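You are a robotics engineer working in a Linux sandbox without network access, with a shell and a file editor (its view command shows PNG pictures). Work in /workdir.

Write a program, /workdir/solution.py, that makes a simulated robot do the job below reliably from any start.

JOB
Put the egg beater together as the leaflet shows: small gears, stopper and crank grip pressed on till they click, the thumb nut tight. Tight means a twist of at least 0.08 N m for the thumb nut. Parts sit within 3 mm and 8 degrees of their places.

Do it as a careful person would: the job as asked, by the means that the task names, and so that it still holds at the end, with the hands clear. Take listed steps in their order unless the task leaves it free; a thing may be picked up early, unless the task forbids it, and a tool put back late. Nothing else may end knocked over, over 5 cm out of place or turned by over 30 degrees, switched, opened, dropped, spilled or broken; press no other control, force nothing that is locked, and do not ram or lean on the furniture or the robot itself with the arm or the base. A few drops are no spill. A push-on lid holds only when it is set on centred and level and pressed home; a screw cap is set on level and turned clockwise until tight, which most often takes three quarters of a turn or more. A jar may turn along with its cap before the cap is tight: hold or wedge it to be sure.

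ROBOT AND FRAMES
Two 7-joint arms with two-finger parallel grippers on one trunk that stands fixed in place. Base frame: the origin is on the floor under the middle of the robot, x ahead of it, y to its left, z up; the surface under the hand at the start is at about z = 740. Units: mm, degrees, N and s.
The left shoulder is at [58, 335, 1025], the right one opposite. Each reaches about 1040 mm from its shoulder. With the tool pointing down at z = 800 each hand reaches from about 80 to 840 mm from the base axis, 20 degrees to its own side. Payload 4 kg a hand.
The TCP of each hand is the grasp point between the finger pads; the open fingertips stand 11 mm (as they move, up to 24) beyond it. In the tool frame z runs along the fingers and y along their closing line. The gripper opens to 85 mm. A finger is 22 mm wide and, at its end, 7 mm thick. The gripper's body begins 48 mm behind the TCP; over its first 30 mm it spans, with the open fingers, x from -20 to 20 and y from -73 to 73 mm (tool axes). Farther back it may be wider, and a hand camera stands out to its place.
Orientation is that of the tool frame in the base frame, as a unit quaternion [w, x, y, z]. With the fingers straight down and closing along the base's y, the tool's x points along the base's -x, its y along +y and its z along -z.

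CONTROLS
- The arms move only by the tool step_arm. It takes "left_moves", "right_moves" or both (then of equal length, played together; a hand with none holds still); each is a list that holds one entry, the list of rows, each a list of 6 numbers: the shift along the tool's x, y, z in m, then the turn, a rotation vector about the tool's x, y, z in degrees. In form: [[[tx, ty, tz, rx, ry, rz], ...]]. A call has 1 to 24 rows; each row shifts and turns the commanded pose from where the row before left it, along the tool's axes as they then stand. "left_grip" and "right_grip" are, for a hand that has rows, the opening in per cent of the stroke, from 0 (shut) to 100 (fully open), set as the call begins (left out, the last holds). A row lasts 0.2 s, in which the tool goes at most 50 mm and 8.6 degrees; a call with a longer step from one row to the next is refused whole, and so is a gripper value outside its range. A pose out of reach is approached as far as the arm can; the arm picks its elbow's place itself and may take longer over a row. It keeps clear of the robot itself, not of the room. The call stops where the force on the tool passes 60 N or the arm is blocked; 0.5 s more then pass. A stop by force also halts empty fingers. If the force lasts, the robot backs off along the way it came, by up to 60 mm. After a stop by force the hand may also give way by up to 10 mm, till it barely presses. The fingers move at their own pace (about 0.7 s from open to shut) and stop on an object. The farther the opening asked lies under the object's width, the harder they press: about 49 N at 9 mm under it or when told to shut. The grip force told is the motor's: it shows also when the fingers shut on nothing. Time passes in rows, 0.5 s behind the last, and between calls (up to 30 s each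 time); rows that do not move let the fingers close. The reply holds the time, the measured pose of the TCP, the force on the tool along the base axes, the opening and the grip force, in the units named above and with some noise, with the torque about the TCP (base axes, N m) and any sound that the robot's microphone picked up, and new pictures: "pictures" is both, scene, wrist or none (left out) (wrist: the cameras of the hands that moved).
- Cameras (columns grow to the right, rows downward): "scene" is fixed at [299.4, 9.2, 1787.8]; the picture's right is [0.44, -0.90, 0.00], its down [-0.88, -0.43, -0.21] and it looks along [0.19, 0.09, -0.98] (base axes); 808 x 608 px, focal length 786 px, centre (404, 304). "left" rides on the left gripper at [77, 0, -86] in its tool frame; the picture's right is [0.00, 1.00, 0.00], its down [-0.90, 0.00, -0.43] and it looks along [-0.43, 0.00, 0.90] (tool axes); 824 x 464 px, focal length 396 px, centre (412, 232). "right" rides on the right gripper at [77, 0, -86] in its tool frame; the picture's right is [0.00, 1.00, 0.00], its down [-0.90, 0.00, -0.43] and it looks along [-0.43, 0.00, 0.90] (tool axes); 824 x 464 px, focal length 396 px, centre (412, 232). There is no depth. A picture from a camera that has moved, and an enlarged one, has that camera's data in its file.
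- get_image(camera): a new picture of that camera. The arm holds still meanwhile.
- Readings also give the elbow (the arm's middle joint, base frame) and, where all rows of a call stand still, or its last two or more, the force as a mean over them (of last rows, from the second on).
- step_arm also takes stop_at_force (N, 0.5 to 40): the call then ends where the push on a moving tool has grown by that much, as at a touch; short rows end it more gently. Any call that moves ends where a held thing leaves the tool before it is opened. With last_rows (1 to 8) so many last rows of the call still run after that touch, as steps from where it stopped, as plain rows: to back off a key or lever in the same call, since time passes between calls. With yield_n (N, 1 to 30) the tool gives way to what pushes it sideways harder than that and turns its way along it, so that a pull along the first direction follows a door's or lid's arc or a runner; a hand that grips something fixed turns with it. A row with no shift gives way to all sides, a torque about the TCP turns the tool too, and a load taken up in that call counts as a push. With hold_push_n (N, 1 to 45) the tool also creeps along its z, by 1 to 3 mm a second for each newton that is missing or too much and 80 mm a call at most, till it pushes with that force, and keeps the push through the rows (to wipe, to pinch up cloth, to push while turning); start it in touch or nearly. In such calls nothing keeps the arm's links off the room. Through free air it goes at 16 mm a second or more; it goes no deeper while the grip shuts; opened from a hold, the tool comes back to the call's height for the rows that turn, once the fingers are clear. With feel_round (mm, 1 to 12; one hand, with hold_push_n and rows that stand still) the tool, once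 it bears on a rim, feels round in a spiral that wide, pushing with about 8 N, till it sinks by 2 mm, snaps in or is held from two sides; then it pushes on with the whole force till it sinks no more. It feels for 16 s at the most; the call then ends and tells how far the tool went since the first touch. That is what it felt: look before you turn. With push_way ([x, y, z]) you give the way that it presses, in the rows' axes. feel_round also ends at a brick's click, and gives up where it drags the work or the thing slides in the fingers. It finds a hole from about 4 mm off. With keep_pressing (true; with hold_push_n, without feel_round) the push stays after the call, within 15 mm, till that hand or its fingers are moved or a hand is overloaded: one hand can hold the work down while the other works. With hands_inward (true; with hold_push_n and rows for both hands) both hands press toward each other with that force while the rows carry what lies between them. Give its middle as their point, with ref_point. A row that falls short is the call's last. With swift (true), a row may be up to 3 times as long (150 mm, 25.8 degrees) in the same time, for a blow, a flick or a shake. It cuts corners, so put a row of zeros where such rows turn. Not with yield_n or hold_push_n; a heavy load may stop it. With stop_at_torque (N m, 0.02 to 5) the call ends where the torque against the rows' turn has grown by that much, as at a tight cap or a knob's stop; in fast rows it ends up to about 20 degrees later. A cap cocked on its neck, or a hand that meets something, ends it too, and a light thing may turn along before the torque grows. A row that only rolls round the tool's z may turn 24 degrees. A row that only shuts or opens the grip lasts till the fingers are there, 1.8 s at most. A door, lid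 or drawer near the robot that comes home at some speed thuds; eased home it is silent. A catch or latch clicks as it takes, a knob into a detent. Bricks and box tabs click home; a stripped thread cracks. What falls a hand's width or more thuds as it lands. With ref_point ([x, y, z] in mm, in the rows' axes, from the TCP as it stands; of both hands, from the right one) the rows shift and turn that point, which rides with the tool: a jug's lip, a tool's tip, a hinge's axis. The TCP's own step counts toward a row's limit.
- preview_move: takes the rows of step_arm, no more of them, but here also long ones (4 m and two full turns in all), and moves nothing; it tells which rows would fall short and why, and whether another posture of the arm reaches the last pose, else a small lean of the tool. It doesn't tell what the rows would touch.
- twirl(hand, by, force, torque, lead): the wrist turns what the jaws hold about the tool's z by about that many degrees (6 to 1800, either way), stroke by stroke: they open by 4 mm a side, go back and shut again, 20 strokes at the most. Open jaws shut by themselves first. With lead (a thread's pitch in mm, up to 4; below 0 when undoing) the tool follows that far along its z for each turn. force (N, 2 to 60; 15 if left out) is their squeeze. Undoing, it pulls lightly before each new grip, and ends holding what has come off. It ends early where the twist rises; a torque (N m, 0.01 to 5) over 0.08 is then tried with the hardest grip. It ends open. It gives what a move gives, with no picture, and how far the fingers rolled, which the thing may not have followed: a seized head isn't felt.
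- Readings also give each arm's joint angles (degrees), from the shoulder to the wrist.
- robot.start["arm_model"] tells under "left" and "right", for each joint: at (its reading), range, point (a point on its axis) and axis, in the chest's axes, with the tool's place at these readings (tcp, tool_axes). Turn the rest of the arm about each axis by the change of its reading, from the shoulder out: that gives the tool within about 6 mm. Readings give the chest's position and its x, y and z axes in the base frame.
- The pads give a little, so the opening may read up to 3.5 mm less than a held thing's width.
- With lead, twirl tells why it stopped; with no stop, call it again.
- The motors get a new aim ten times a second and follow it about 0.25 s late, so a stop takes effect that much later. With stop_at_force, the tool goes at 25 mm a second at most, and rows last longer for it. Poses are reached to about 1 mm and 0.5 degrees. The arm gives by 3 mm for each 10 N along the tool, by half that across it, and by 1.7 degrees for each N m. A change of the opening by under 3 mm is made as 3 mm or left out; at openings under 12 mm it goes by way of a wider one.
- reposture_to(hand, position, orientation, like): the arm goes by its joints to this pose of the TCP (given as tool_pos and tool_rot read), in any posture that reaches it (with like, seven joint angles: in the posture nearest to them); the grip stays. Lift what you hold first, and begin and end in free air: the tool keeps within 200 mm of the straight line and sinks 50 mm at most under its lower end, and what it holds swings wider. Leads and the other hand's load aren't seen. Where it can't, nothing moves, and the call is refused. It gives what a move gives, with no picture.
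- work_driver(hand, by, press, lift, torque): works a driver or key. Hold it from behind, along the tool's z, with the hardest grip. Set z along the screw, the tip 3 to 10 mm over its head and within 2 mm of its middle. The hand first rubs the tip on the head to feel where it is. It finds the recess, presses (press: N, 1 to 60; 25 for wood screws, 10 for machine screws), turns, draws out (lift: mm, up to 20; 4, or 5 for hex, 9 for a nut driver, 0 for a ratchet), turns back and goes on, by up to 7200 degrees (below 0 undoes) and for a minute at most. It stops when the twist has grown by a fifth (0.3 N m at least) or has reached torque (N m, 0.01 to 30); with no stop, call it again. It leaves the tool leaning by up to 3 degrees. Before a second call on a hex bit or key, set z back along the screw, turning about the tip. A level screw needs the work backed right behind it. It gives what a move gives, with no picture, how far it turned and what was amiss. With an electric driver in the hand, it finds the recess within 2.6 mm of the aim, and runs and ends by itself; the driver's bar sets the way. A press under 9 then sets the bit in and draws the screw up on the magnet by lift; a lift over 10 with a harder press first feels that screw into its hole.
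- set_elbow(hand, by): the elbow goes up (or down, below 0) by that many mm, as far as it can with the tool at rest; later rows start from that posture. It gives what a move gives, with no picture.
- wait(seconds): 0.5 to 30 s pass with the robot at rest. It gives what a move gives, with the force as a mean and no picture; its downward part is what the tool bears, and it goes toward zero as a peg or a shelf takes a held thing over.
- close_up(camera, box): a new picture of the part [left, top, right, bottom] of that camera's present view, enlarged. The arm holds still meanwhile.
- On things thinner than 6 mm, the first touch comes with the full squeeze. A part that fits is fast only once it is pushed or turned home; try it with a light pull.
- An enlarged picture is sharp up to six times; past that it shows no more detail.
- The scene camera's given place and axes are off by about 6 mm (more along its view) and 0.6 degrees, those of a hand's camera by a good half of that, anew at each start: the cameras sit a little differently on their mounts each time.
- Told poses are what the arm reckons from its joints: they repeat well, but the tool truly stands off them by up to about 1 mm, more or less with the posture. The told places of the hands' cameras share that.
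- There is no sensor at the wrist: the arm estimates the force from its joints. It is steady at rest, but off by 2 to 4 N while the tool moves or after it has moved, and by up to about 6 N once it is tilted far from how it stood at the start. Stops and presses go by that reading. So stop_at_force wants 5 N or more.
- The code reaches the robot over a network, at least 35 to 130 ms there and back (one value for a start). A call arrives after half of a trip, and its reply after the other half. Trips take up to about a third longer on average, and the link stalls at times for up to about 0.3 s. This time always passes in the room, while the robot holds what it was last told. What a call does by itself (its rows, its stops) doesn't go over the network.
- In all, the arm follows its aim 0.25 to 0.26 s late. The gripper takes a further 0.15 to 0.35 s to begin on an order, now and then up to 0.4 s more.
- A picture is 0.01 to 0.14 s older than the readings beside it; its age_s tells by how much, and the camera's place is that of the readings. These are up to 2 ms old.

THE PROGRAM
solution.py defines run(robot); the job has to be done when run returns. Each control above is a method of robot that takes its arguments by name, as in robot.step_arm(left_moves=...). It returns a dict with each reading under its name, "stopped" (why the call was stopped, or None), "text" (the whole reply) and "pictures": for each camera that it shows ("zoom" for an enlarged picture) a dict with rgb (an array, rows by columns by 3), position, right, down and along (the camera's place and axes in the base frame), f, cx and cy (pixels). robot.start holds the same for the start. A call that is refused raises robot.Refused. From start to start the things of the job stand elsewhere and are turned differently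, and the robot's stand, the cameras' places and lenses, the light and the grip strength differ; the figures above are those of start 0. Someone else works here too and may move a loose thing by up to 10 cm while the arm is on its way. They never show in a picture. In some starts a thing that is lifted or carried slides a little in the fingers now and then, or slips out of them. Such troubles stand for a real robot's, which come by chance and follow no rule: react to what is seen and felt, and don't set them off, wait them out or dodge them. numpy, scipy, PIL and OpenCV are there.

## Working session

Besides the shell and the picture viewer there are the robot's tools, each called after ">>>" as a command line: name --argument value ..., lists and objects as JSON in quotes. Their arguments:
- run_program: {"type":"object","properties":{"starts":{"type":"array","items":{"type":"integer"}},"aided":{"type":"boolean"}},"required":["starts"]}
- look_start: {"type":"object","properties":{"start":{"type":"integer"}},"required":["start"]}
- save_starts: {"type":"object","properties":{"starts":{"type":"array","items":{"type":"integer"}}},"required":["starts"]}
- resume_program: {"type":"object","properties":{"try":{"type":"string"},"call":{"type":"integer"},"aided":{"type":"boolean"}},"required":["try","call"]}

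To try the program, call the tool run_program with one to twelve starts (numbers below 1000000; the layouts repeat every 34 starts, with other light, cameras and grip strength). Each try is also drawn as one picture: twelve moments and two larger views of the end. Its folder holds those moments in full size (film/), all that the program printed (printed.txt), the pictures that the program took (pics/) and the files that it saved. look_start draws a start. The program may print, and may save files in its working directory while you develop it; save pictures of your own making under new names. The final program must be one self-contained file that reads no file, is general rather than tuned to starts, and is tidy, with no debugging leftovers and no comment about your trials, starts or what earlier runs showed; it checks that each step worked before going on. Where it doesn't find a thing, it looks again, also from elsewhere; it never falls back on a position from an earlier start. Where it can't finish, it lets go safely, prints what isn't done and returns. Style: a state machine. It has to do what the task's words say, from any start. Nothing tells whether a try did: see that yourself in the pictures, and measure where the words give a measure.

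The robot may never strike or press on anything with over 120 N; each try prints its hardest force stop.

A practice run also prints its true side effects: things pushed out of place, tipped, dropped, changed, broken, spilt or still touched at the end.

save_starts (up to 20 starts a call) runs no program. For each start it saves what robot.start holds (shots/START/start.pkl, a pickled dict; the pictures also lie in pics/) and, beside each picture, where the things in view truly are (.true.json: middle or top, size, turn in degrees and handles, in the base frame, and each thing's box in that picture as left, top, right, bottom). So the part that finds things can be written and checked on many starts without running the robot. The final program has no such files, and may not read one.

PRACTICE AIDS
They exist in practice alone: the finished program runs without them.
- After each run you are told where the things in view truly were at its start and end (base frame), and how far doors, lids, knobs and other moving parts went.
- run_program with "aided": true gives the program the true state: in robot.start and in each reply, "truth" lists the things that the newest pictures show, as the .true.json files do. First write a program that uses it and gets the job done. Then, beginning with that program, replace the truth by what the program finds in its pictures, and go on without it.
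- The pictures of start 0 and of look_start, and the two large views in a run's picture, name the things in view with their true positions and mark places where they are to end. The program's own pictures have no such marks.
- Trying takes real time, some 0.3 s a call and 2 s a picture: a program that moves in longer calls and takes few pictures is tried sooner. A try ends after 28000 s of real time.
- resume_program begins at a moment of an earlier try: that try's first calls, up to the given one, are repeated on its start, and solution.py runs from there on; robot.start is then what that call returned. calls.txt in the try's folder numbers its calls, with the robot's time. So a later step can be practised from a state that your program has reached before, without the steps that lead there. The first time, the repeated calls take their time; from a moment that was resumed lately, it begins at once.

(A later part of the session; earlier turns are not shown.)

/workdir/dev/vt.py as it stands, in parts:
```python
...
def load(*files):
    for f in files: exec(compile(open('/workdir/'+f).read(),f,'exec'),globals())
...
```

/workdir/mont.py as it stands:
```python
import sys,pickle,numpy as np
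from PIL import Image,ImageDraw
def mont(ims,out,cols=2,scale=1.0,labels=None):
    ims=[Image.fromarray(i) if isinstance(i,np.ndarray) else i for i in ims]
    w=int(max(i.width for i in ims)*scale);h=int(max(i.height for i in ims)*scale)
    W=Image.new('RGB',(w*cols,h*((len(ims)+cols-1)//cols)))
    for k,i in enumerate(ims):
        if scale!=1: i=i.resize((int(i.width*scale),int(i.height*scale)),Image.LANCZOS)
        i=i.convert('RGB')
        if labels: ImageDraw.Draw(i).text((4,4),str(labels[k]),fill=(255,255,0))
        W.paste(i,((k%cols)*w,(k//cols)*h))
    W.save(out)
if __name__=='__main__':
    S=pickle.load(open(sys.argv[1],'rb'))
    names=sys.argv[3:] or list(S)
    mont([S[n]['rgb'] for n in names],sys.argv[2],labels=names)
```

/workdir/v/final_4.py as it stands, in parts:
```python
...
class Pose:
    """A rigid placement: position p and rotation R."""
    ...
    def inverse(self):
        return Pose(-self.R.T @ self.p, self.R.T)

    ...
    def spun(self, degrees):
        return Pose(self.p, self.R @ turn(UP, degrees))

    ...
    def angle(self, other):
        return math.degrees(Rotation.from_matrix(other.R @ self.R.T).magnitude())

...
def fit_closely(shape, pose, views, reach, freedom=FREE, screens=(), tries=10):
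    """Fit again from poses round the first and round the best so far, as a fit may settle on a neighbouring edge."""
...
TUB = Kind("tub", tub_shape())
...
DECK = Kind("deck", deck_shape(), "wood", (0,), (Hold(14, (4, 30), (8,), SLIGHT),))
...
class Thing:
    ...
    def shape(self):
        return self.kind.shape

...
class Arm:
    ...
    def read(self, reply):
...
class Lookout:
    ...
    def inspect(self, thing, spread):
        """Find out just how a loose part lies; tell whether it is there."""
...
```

View /workdir/v/a.png

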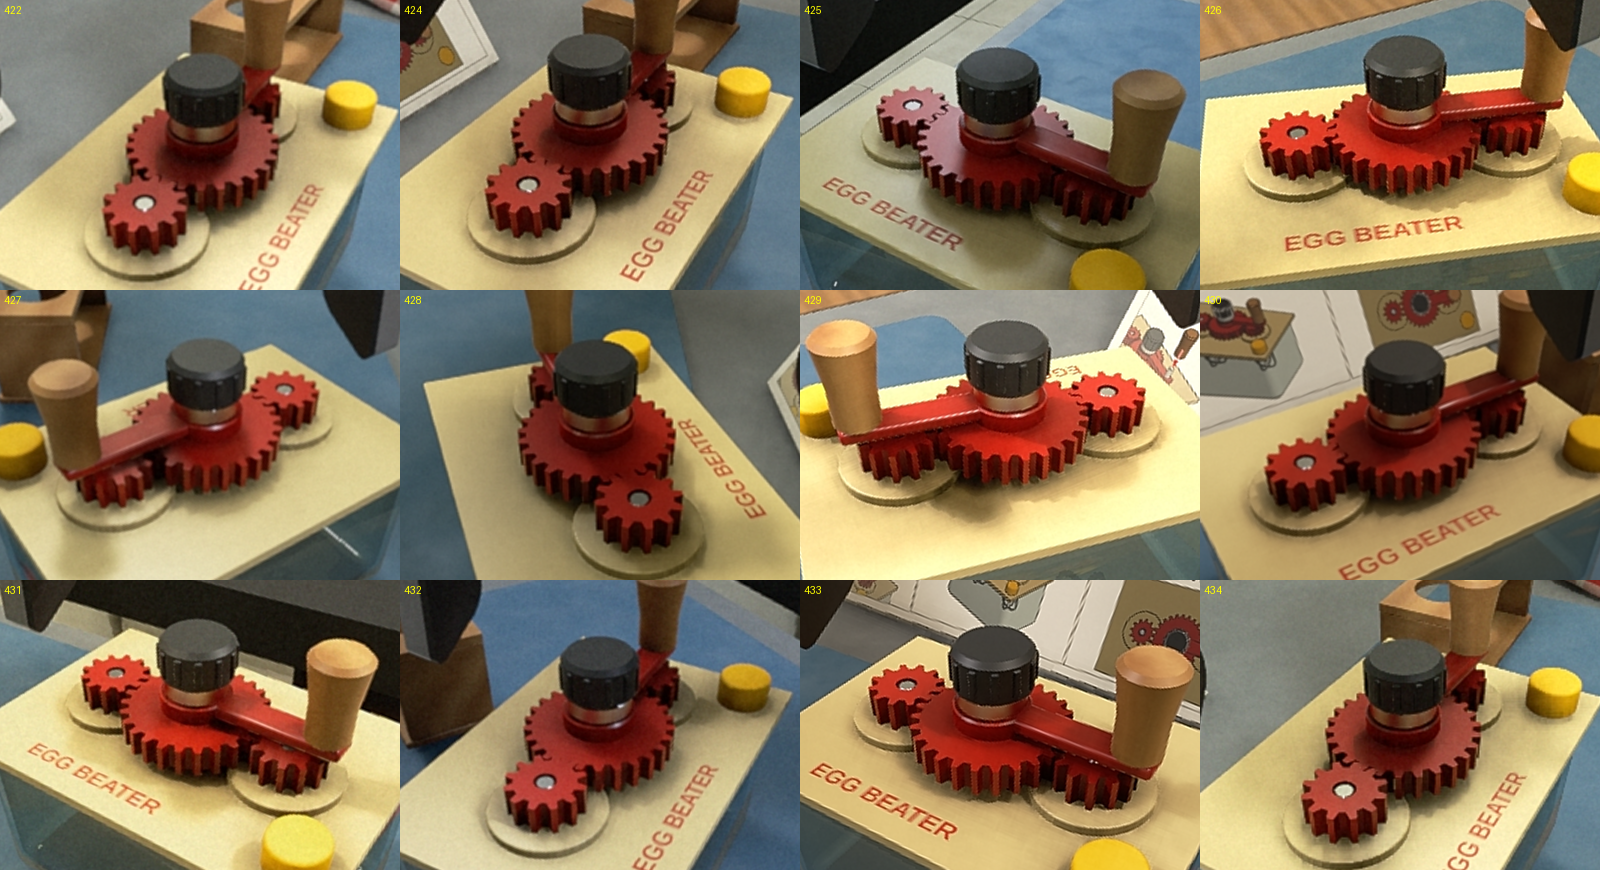

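View /workdir/runs/061_start432/film.png

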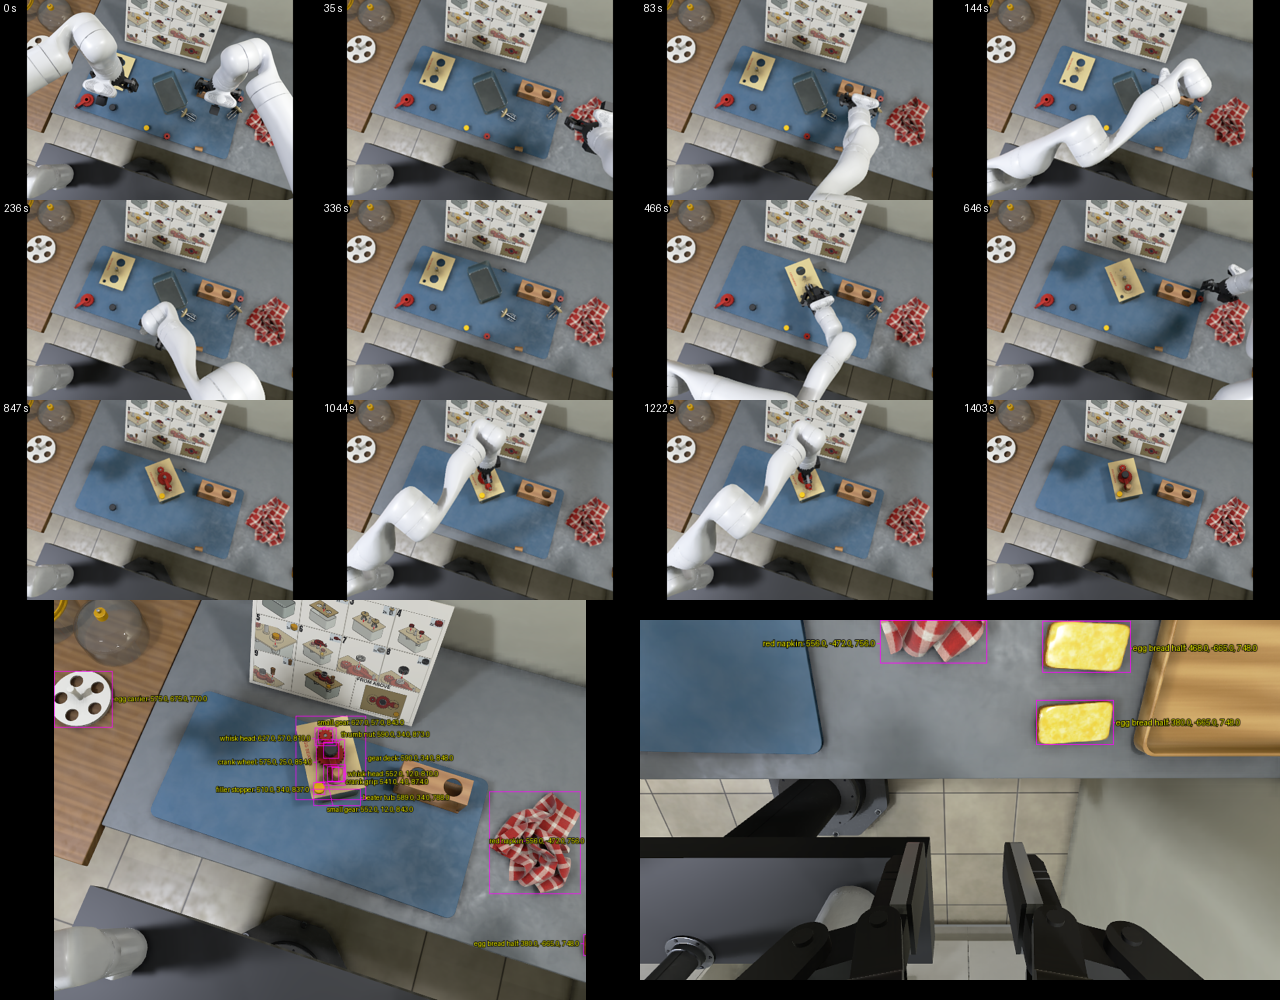

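View /workdir/runs/061_start433/film.png

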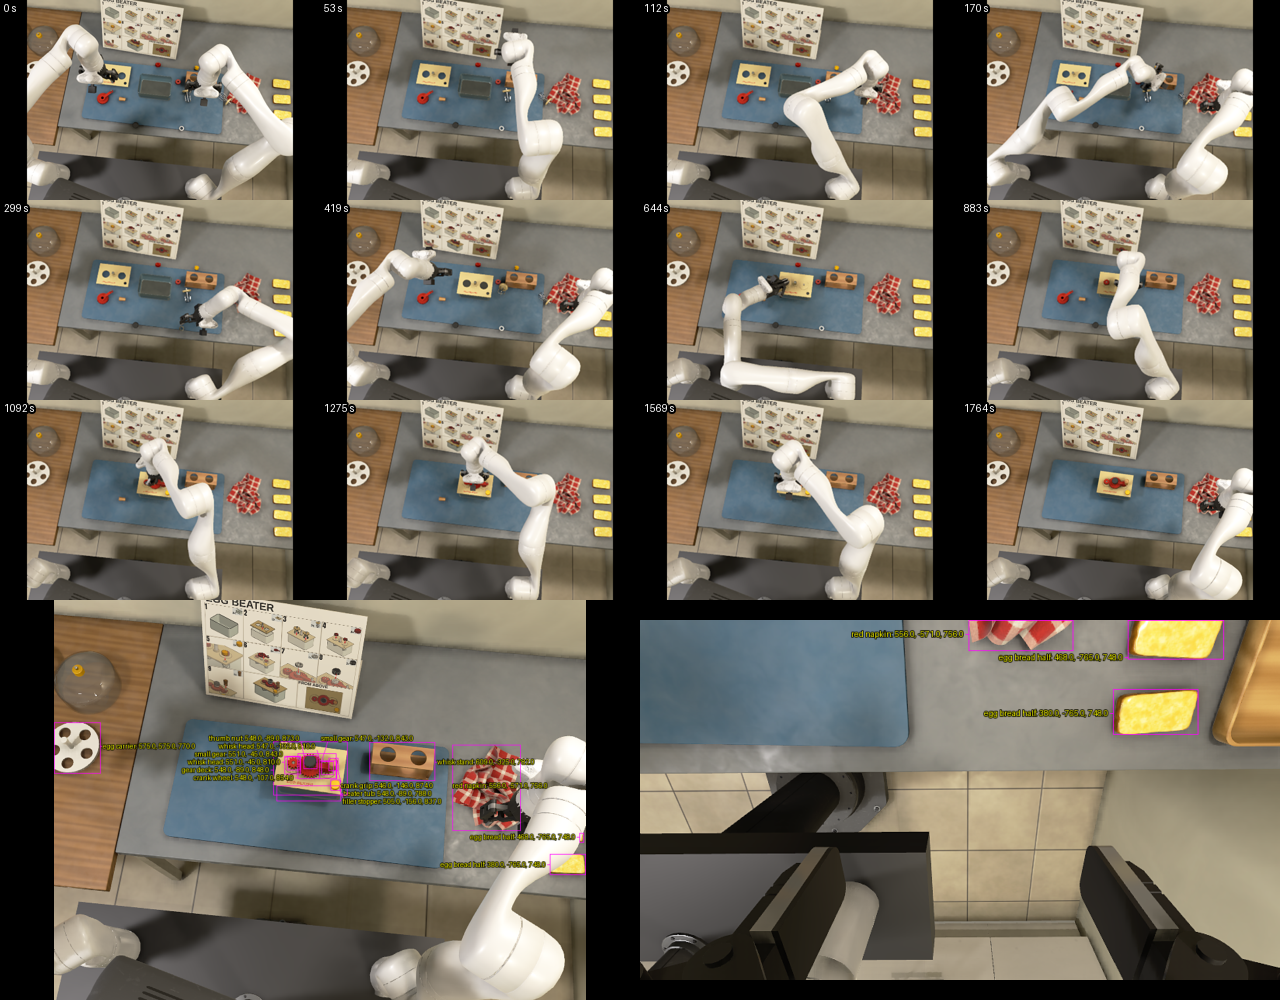

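```bash
cd /workdir && python3 - <<'EOF'
import json,glob,sys,numpy as np
sys.path.insert(0,'/workdir')
from mont import mont
from PIL import Image
num=lambda f:int(f.split('/')[-1].split('_')[0])
def pics(s): return sorted(glob.glob(f'runs/061_start{s}/pics/*.png'),key=num)
def sheet(fs,out,cols=8,w=240):
    ims=[np.array(Image.open(f).convert('RGB').resize((w,w*464//824))) for f in fs]
    mont(ims,out,cols,1.0,[f.split('start')[1][:3]+' '+str(num(f)) for f in fs])
sheet(pics(433)[-72:-8],'v/b1.png')
sheet(pics(422)[-64:-8],'v/b2.png')
sheet([f for f in pics(433) if 205<num(f)<420][:40]+[f for f in pics(426) if 270<num(f)<440][:40],'v/b3.png')
# 425: deck against tub, in the last low views
import importlib.util
spec=importlib.util.spec_from_file_location('sol','v/final_4.py'); S=importlib.util.module_from_spec(spec); sys.modules['sol']=S; spec.loader.exec_module(S)
for f in pics(425)[-10:]:
    j=json.load(open(f[:-3]+'json')); print(f.split('/')[-1],np.round(j['position']),np.round(j['along'],2))
import inspect; print(inspect.getsource(S.View)[:1500]); print(open('dev/off.py').read()[:1500])
EOF
```

```text
865_right.png [ 475. -133. 1043.] [ 0.25  0.43 -0.87]
868_right.png [ 357.  -44. 1037.] [ 0.5  -0.01 -0.87]
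871_right.png [ 465.   64. 1036.] [-0.   -0.5  -0.87]
874_right.png [465. 156. 988.] [ 0.   -0.71 -0.71]
877_right.png [ 466. -245.  988.] [-0.    0.71 -0.71]
880_right.png [ 588.  -89. 1017.] [-0.37  0.21 -0.9 ]
891_right.png [ 515.  -72. 1058.] [-0.22  0.13 -0.97]
894_right.png [ 358.  -44. 1037.] [ 0.5  -0.   -0.87]
897_right.png [ 365. -219.  989.] [ 0.35  0.61 -0.71]
900_right.png [ 566. -218.  987.] [-0.36  0.61 -0.71]
class View:
    """A picture from a hand's camera."""

    def __init__(self, picture, lens, posture, gap):
        self.rgb = np.ascontiguousarray(picture["rgb"])
        axes = np.column_stack([picture["right"], picture["down"], picture["along"]])
        self.told_mount = posture.reckoned.inverse() @ Pose(picture["position"], Rotation.from_matrix(axes).as_matrix())
        self.f = float(picture["f"])
        self.centre = np.array([picture["cx"], picture["cy"]], float) - 0.5
        self.size = np.array(self.rgb.shape[1::-1])
        self.lens, self.posture, self.gap = lens, posture, gap
        self.levels = []

    @property
    def tool(self):
        return self.posture.tool(self.lens)

    @property
    def camera(self):
        return self.tool @ self.told_mount @ self.lens.mount

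    def project(self, points):
        q = self.camera.local(points)
        return self.centre + self.f * q[..., :2] / np.maximum(q[..., 2:], 1.0)

    def rays(self, pixels):
        flat = (np.asarray(pixels, float) - self.centre) / self.f
        return unit(np.concatenate([flat, np.ones_like(flat[..., :1])], axis=-1) @ self.camera.R.T)

    def on_level(self, pixels, z):
        """Where the pixels' rays meet the level plane at height z."""
        rays, eye = self.rays(pixels), self.camera.p
        return eye + rays * (z - eye[2]) / np.minimum(rays[..., 2:], -1e-3)

    def scale(self, point):
        """Pixels per mm at a point."""
        return self.f / np.maximum(self.camera.loc
# offline: exec(open('/workdir/dev/off.py').read())
OFFLINE=True
exec(open('/workdir/dev/vt.py').read()); load_all(); load('dev/log.py')
class FakeRobot:
    Refused=RuntimeError
    def __init__(s,n=0): s.start=pickle.load(open(f'/workdir/shots/{n%34}/start.pkl','rb'))
def rundir(n,s=None): return sorted(glob.glob(f'/workdir/runs/{n:03d}_start{"*" if s is None else s}'))[0]
def state(d,call): return load_state(d,call,FakeRobot())[2]
def show(views,things,out='/workdir/v/a.png',cols=2,scale=1.0,tol=0.3): mont([draw(v,[(t.shape,t.pose) for t in things],tol) for v in views],out,cols,scale,[v.n for v in views])
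import re
def stock(d):
    l=Loader(open(d+'/stock.pkl','rb')); l.robot=FakeRobot(); l.folder=d; job=l.load()[2]
    for m in list(re.finditer(r'fit (deck|whisk stand) v\[(.*?)\] L',open(d+'/log.txt').read())):
        th=job.world.the(KINDS[m[1]]); V=[load_view(d,n) for n in eval(m[2])]; lens=job.arms[V[0].side=='right'].lens
        for v in V: v.lens=lens
        th.pose=calibrate(th.shape,Pose((*th.pose.p[:2],759 if th.kind is DECK else 748)).spun(th.pose.yaw),V)[0]
    return job
def cases(kinds=None,runs=(14,)):
    for d in sorted(sum([glob.glob(f'/workdir/runs/{r:03d}_*') for r in runs],[])):
        if not os.path.exists(d+'/parts.pkl'): continue
        job=stock(d)
        for name,t,ns in pickle.load(open(d+'/parts.pkl','rb')):
            if kinds is None or KINDS[name] in kinds:
                V=[load_view(d,n) for n in ns]
                for v in V: v.le
```

View /workdir/v/b1.png

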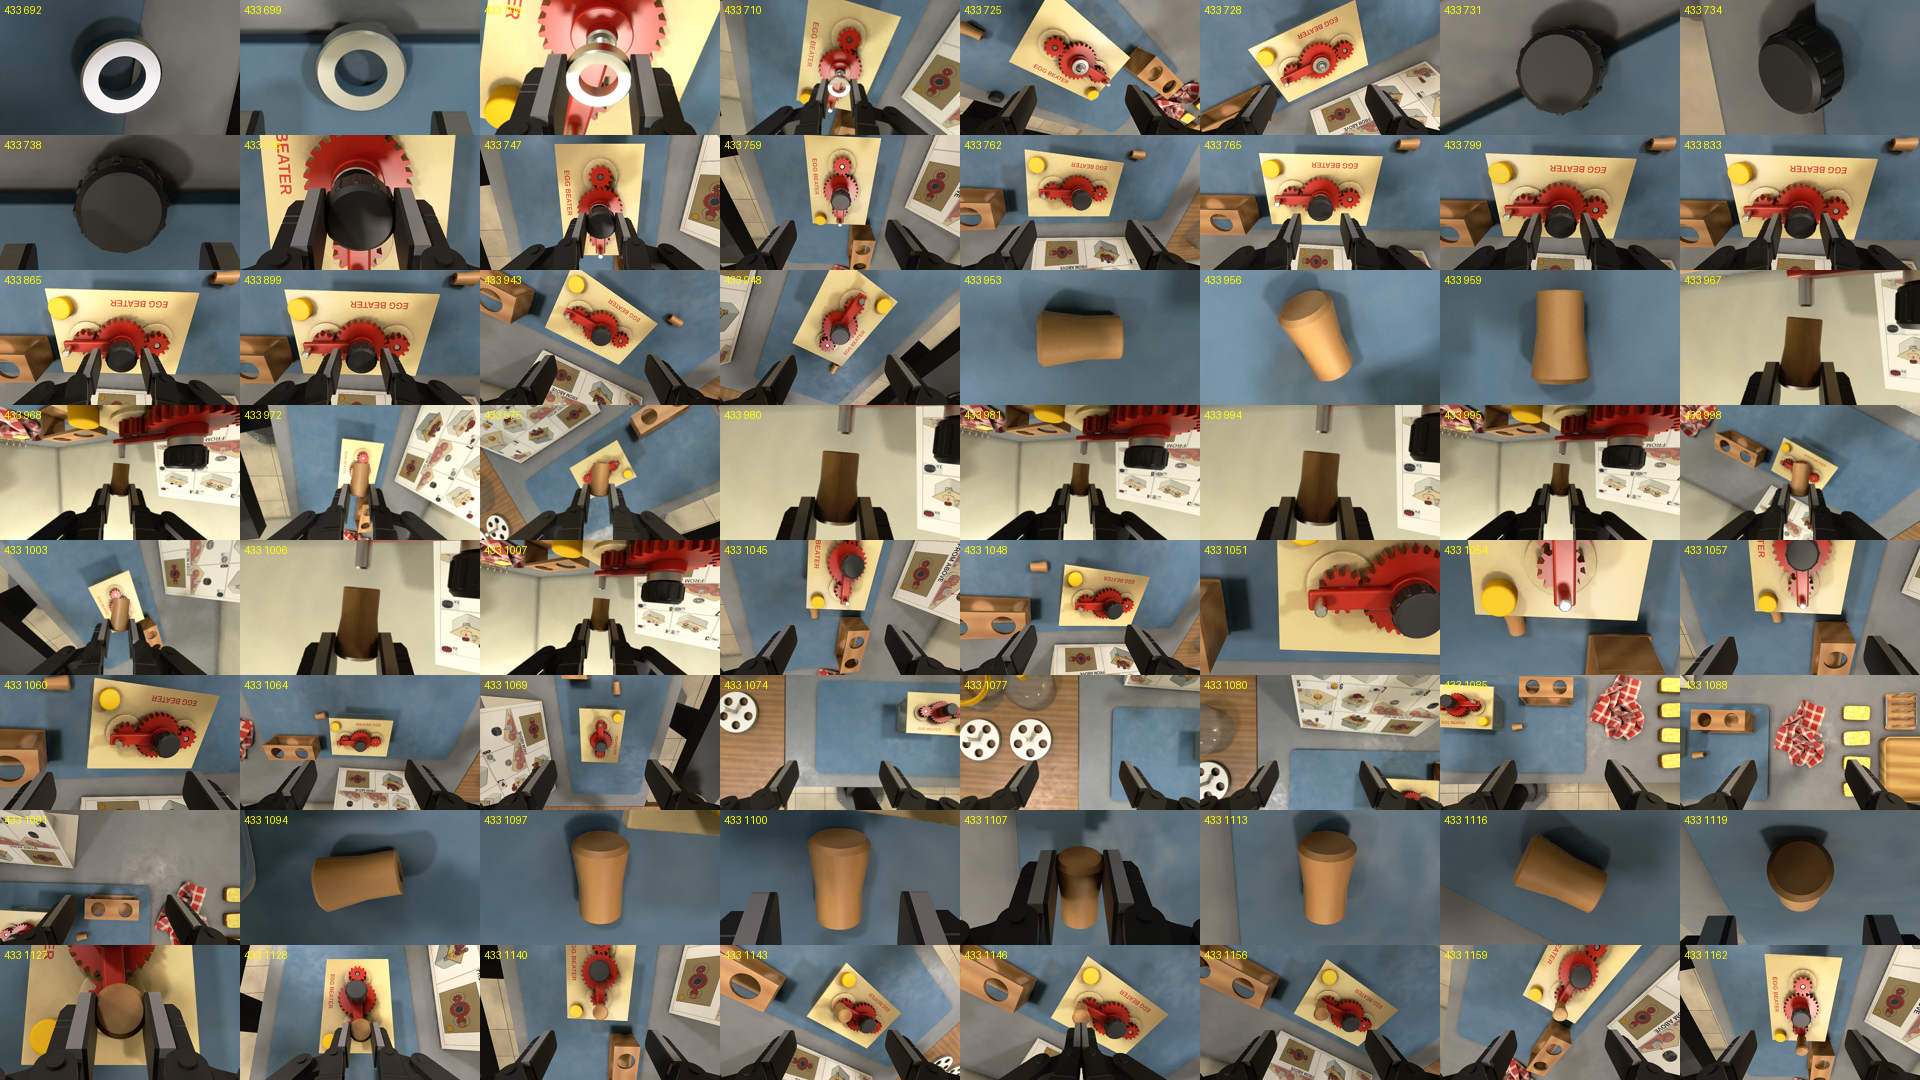

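View /workdir/v/b2.png

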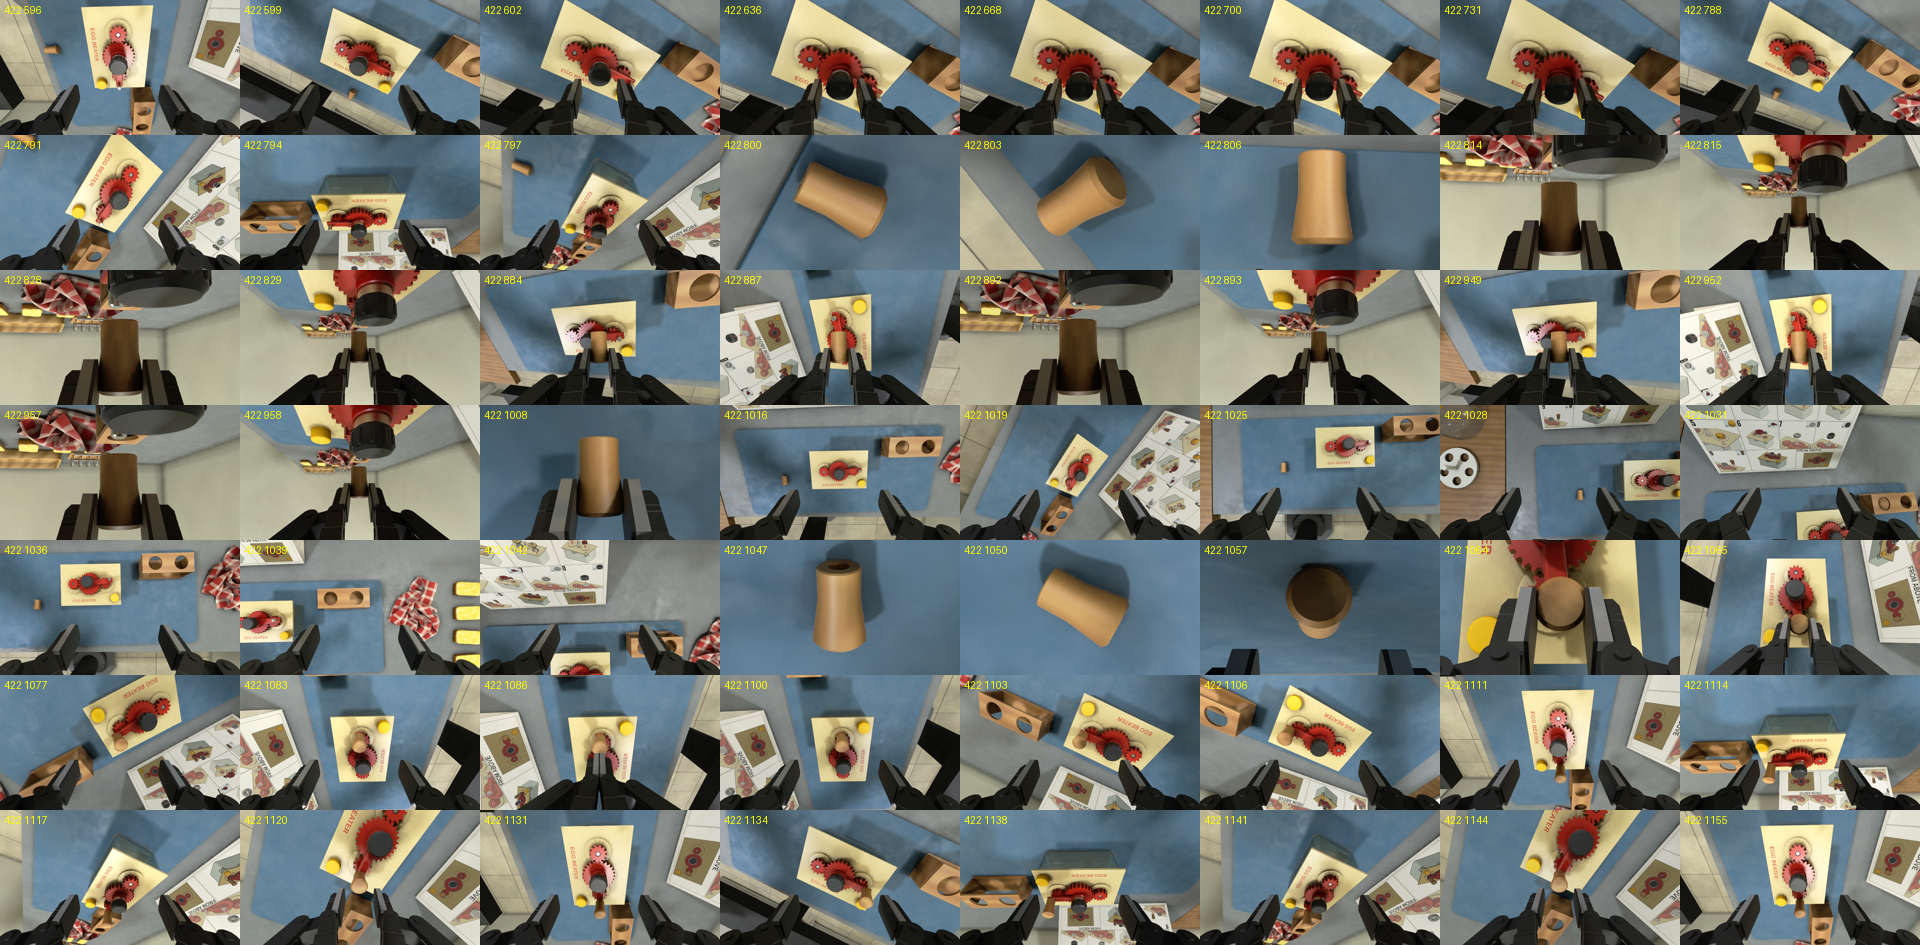

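View /workdir/v/b3.png

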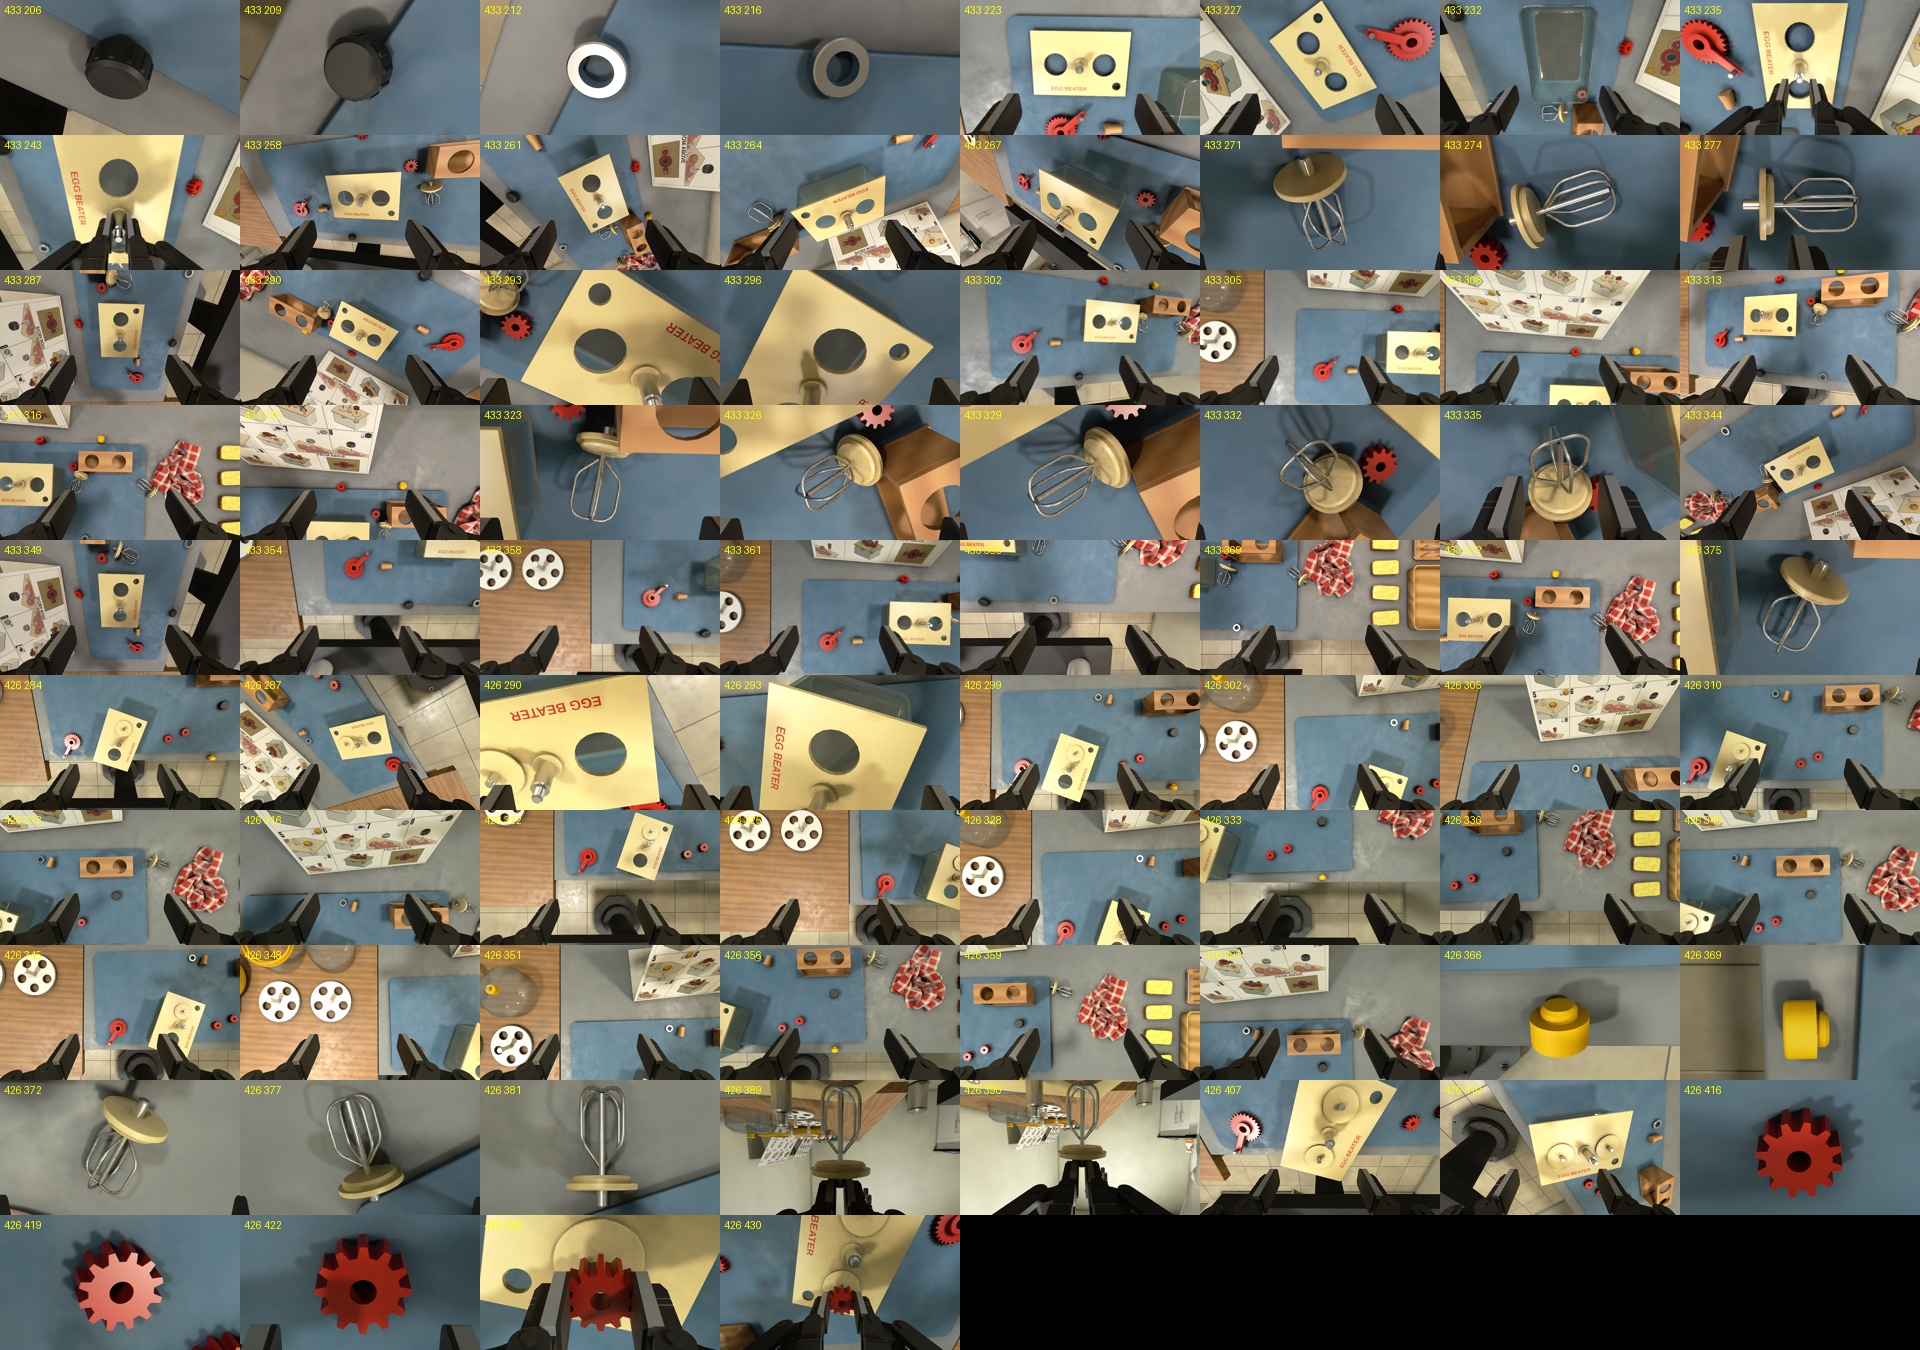

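```bash
cd /workdir && python3 - <<'EOF'
import json,glob,sys,numpy as np,importlib.util
from PIL import Image
spec=importlib.util.spec_from_file_location('sol','v/final_4.py'); S=importlib.util.module_from_spec(spec); sys.modules['sol']=S; spec.loader.exec_module(S)
class Plain(S.View):
    def __init__(s,f):
        j=json.load(open(f[:-3]+'json')); s.rgb=np.array(Image.open(f).convert('RGB')); s.f=float(j['f'])
        s.centre=np.array([j['cx'],j['cy']],float)-.5; s.size=np.array(s.rgb.shape[1::-1]); s.levels=[]; s.gap=85.
        s.cam=S.Pose(j['position'],S.Rotation.from_matrix(np.column_stack([j['right'],j['down'],j['along']])).as_matrix())
        mount=S.Pose((77,0,-86),S.Rotation.from_matrix(np.column_stack([(0,1,0),(-.9,0,-.43),(-.43,0,.9)])).as_matrix()); s.t=s.cam@mount.inverse()
    camera=property(lambda s:s.cam); tool=property(lambda s:s.t)
# one view at a time, so that the camera's own error drops out of deck minus tub
for n in (874,877,897,900):
    v=Plain(f'runs/061_start425/pics/{n}_right.png')
    d,md=S.fit_closely(S.DECK.shape,S.Pose((464,-42,S.MAT+S.DECK_OVER_TUB)).spun(-3),[v],14.,S.FREE,[])
    t0=d@S.Pose((0,0,-S.DECK_OVER_TUB)); t,mt=S.fit_closely(S.TUB.shape,t0,[v],5.,S.LEVEL,[(S.DECK.shape,d)])
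    print(n,'merits',round(md,2),round(mt,2),'tub off its place under the deck',(t.p-t0.p).round(1),round(t.angle(t0),1),'deg')
EOF
```

```text
874 merits 0.57 0.94 tub off its place under the deck [ 0.7 -0.8  0. ] 0.5 deg
877 merits 0.58 0.93 tub off its place under the deck [ 0.3 -0.7  0. ] 1.0 deg
897 merits 0.54 0.75 tub off its place under the deck [1.6 1.8 0. ] 0.3 deg
900 merits 0.57 0.84 tub off its place under the deck [0.9 0.6 0. ] 1.2 deg
```

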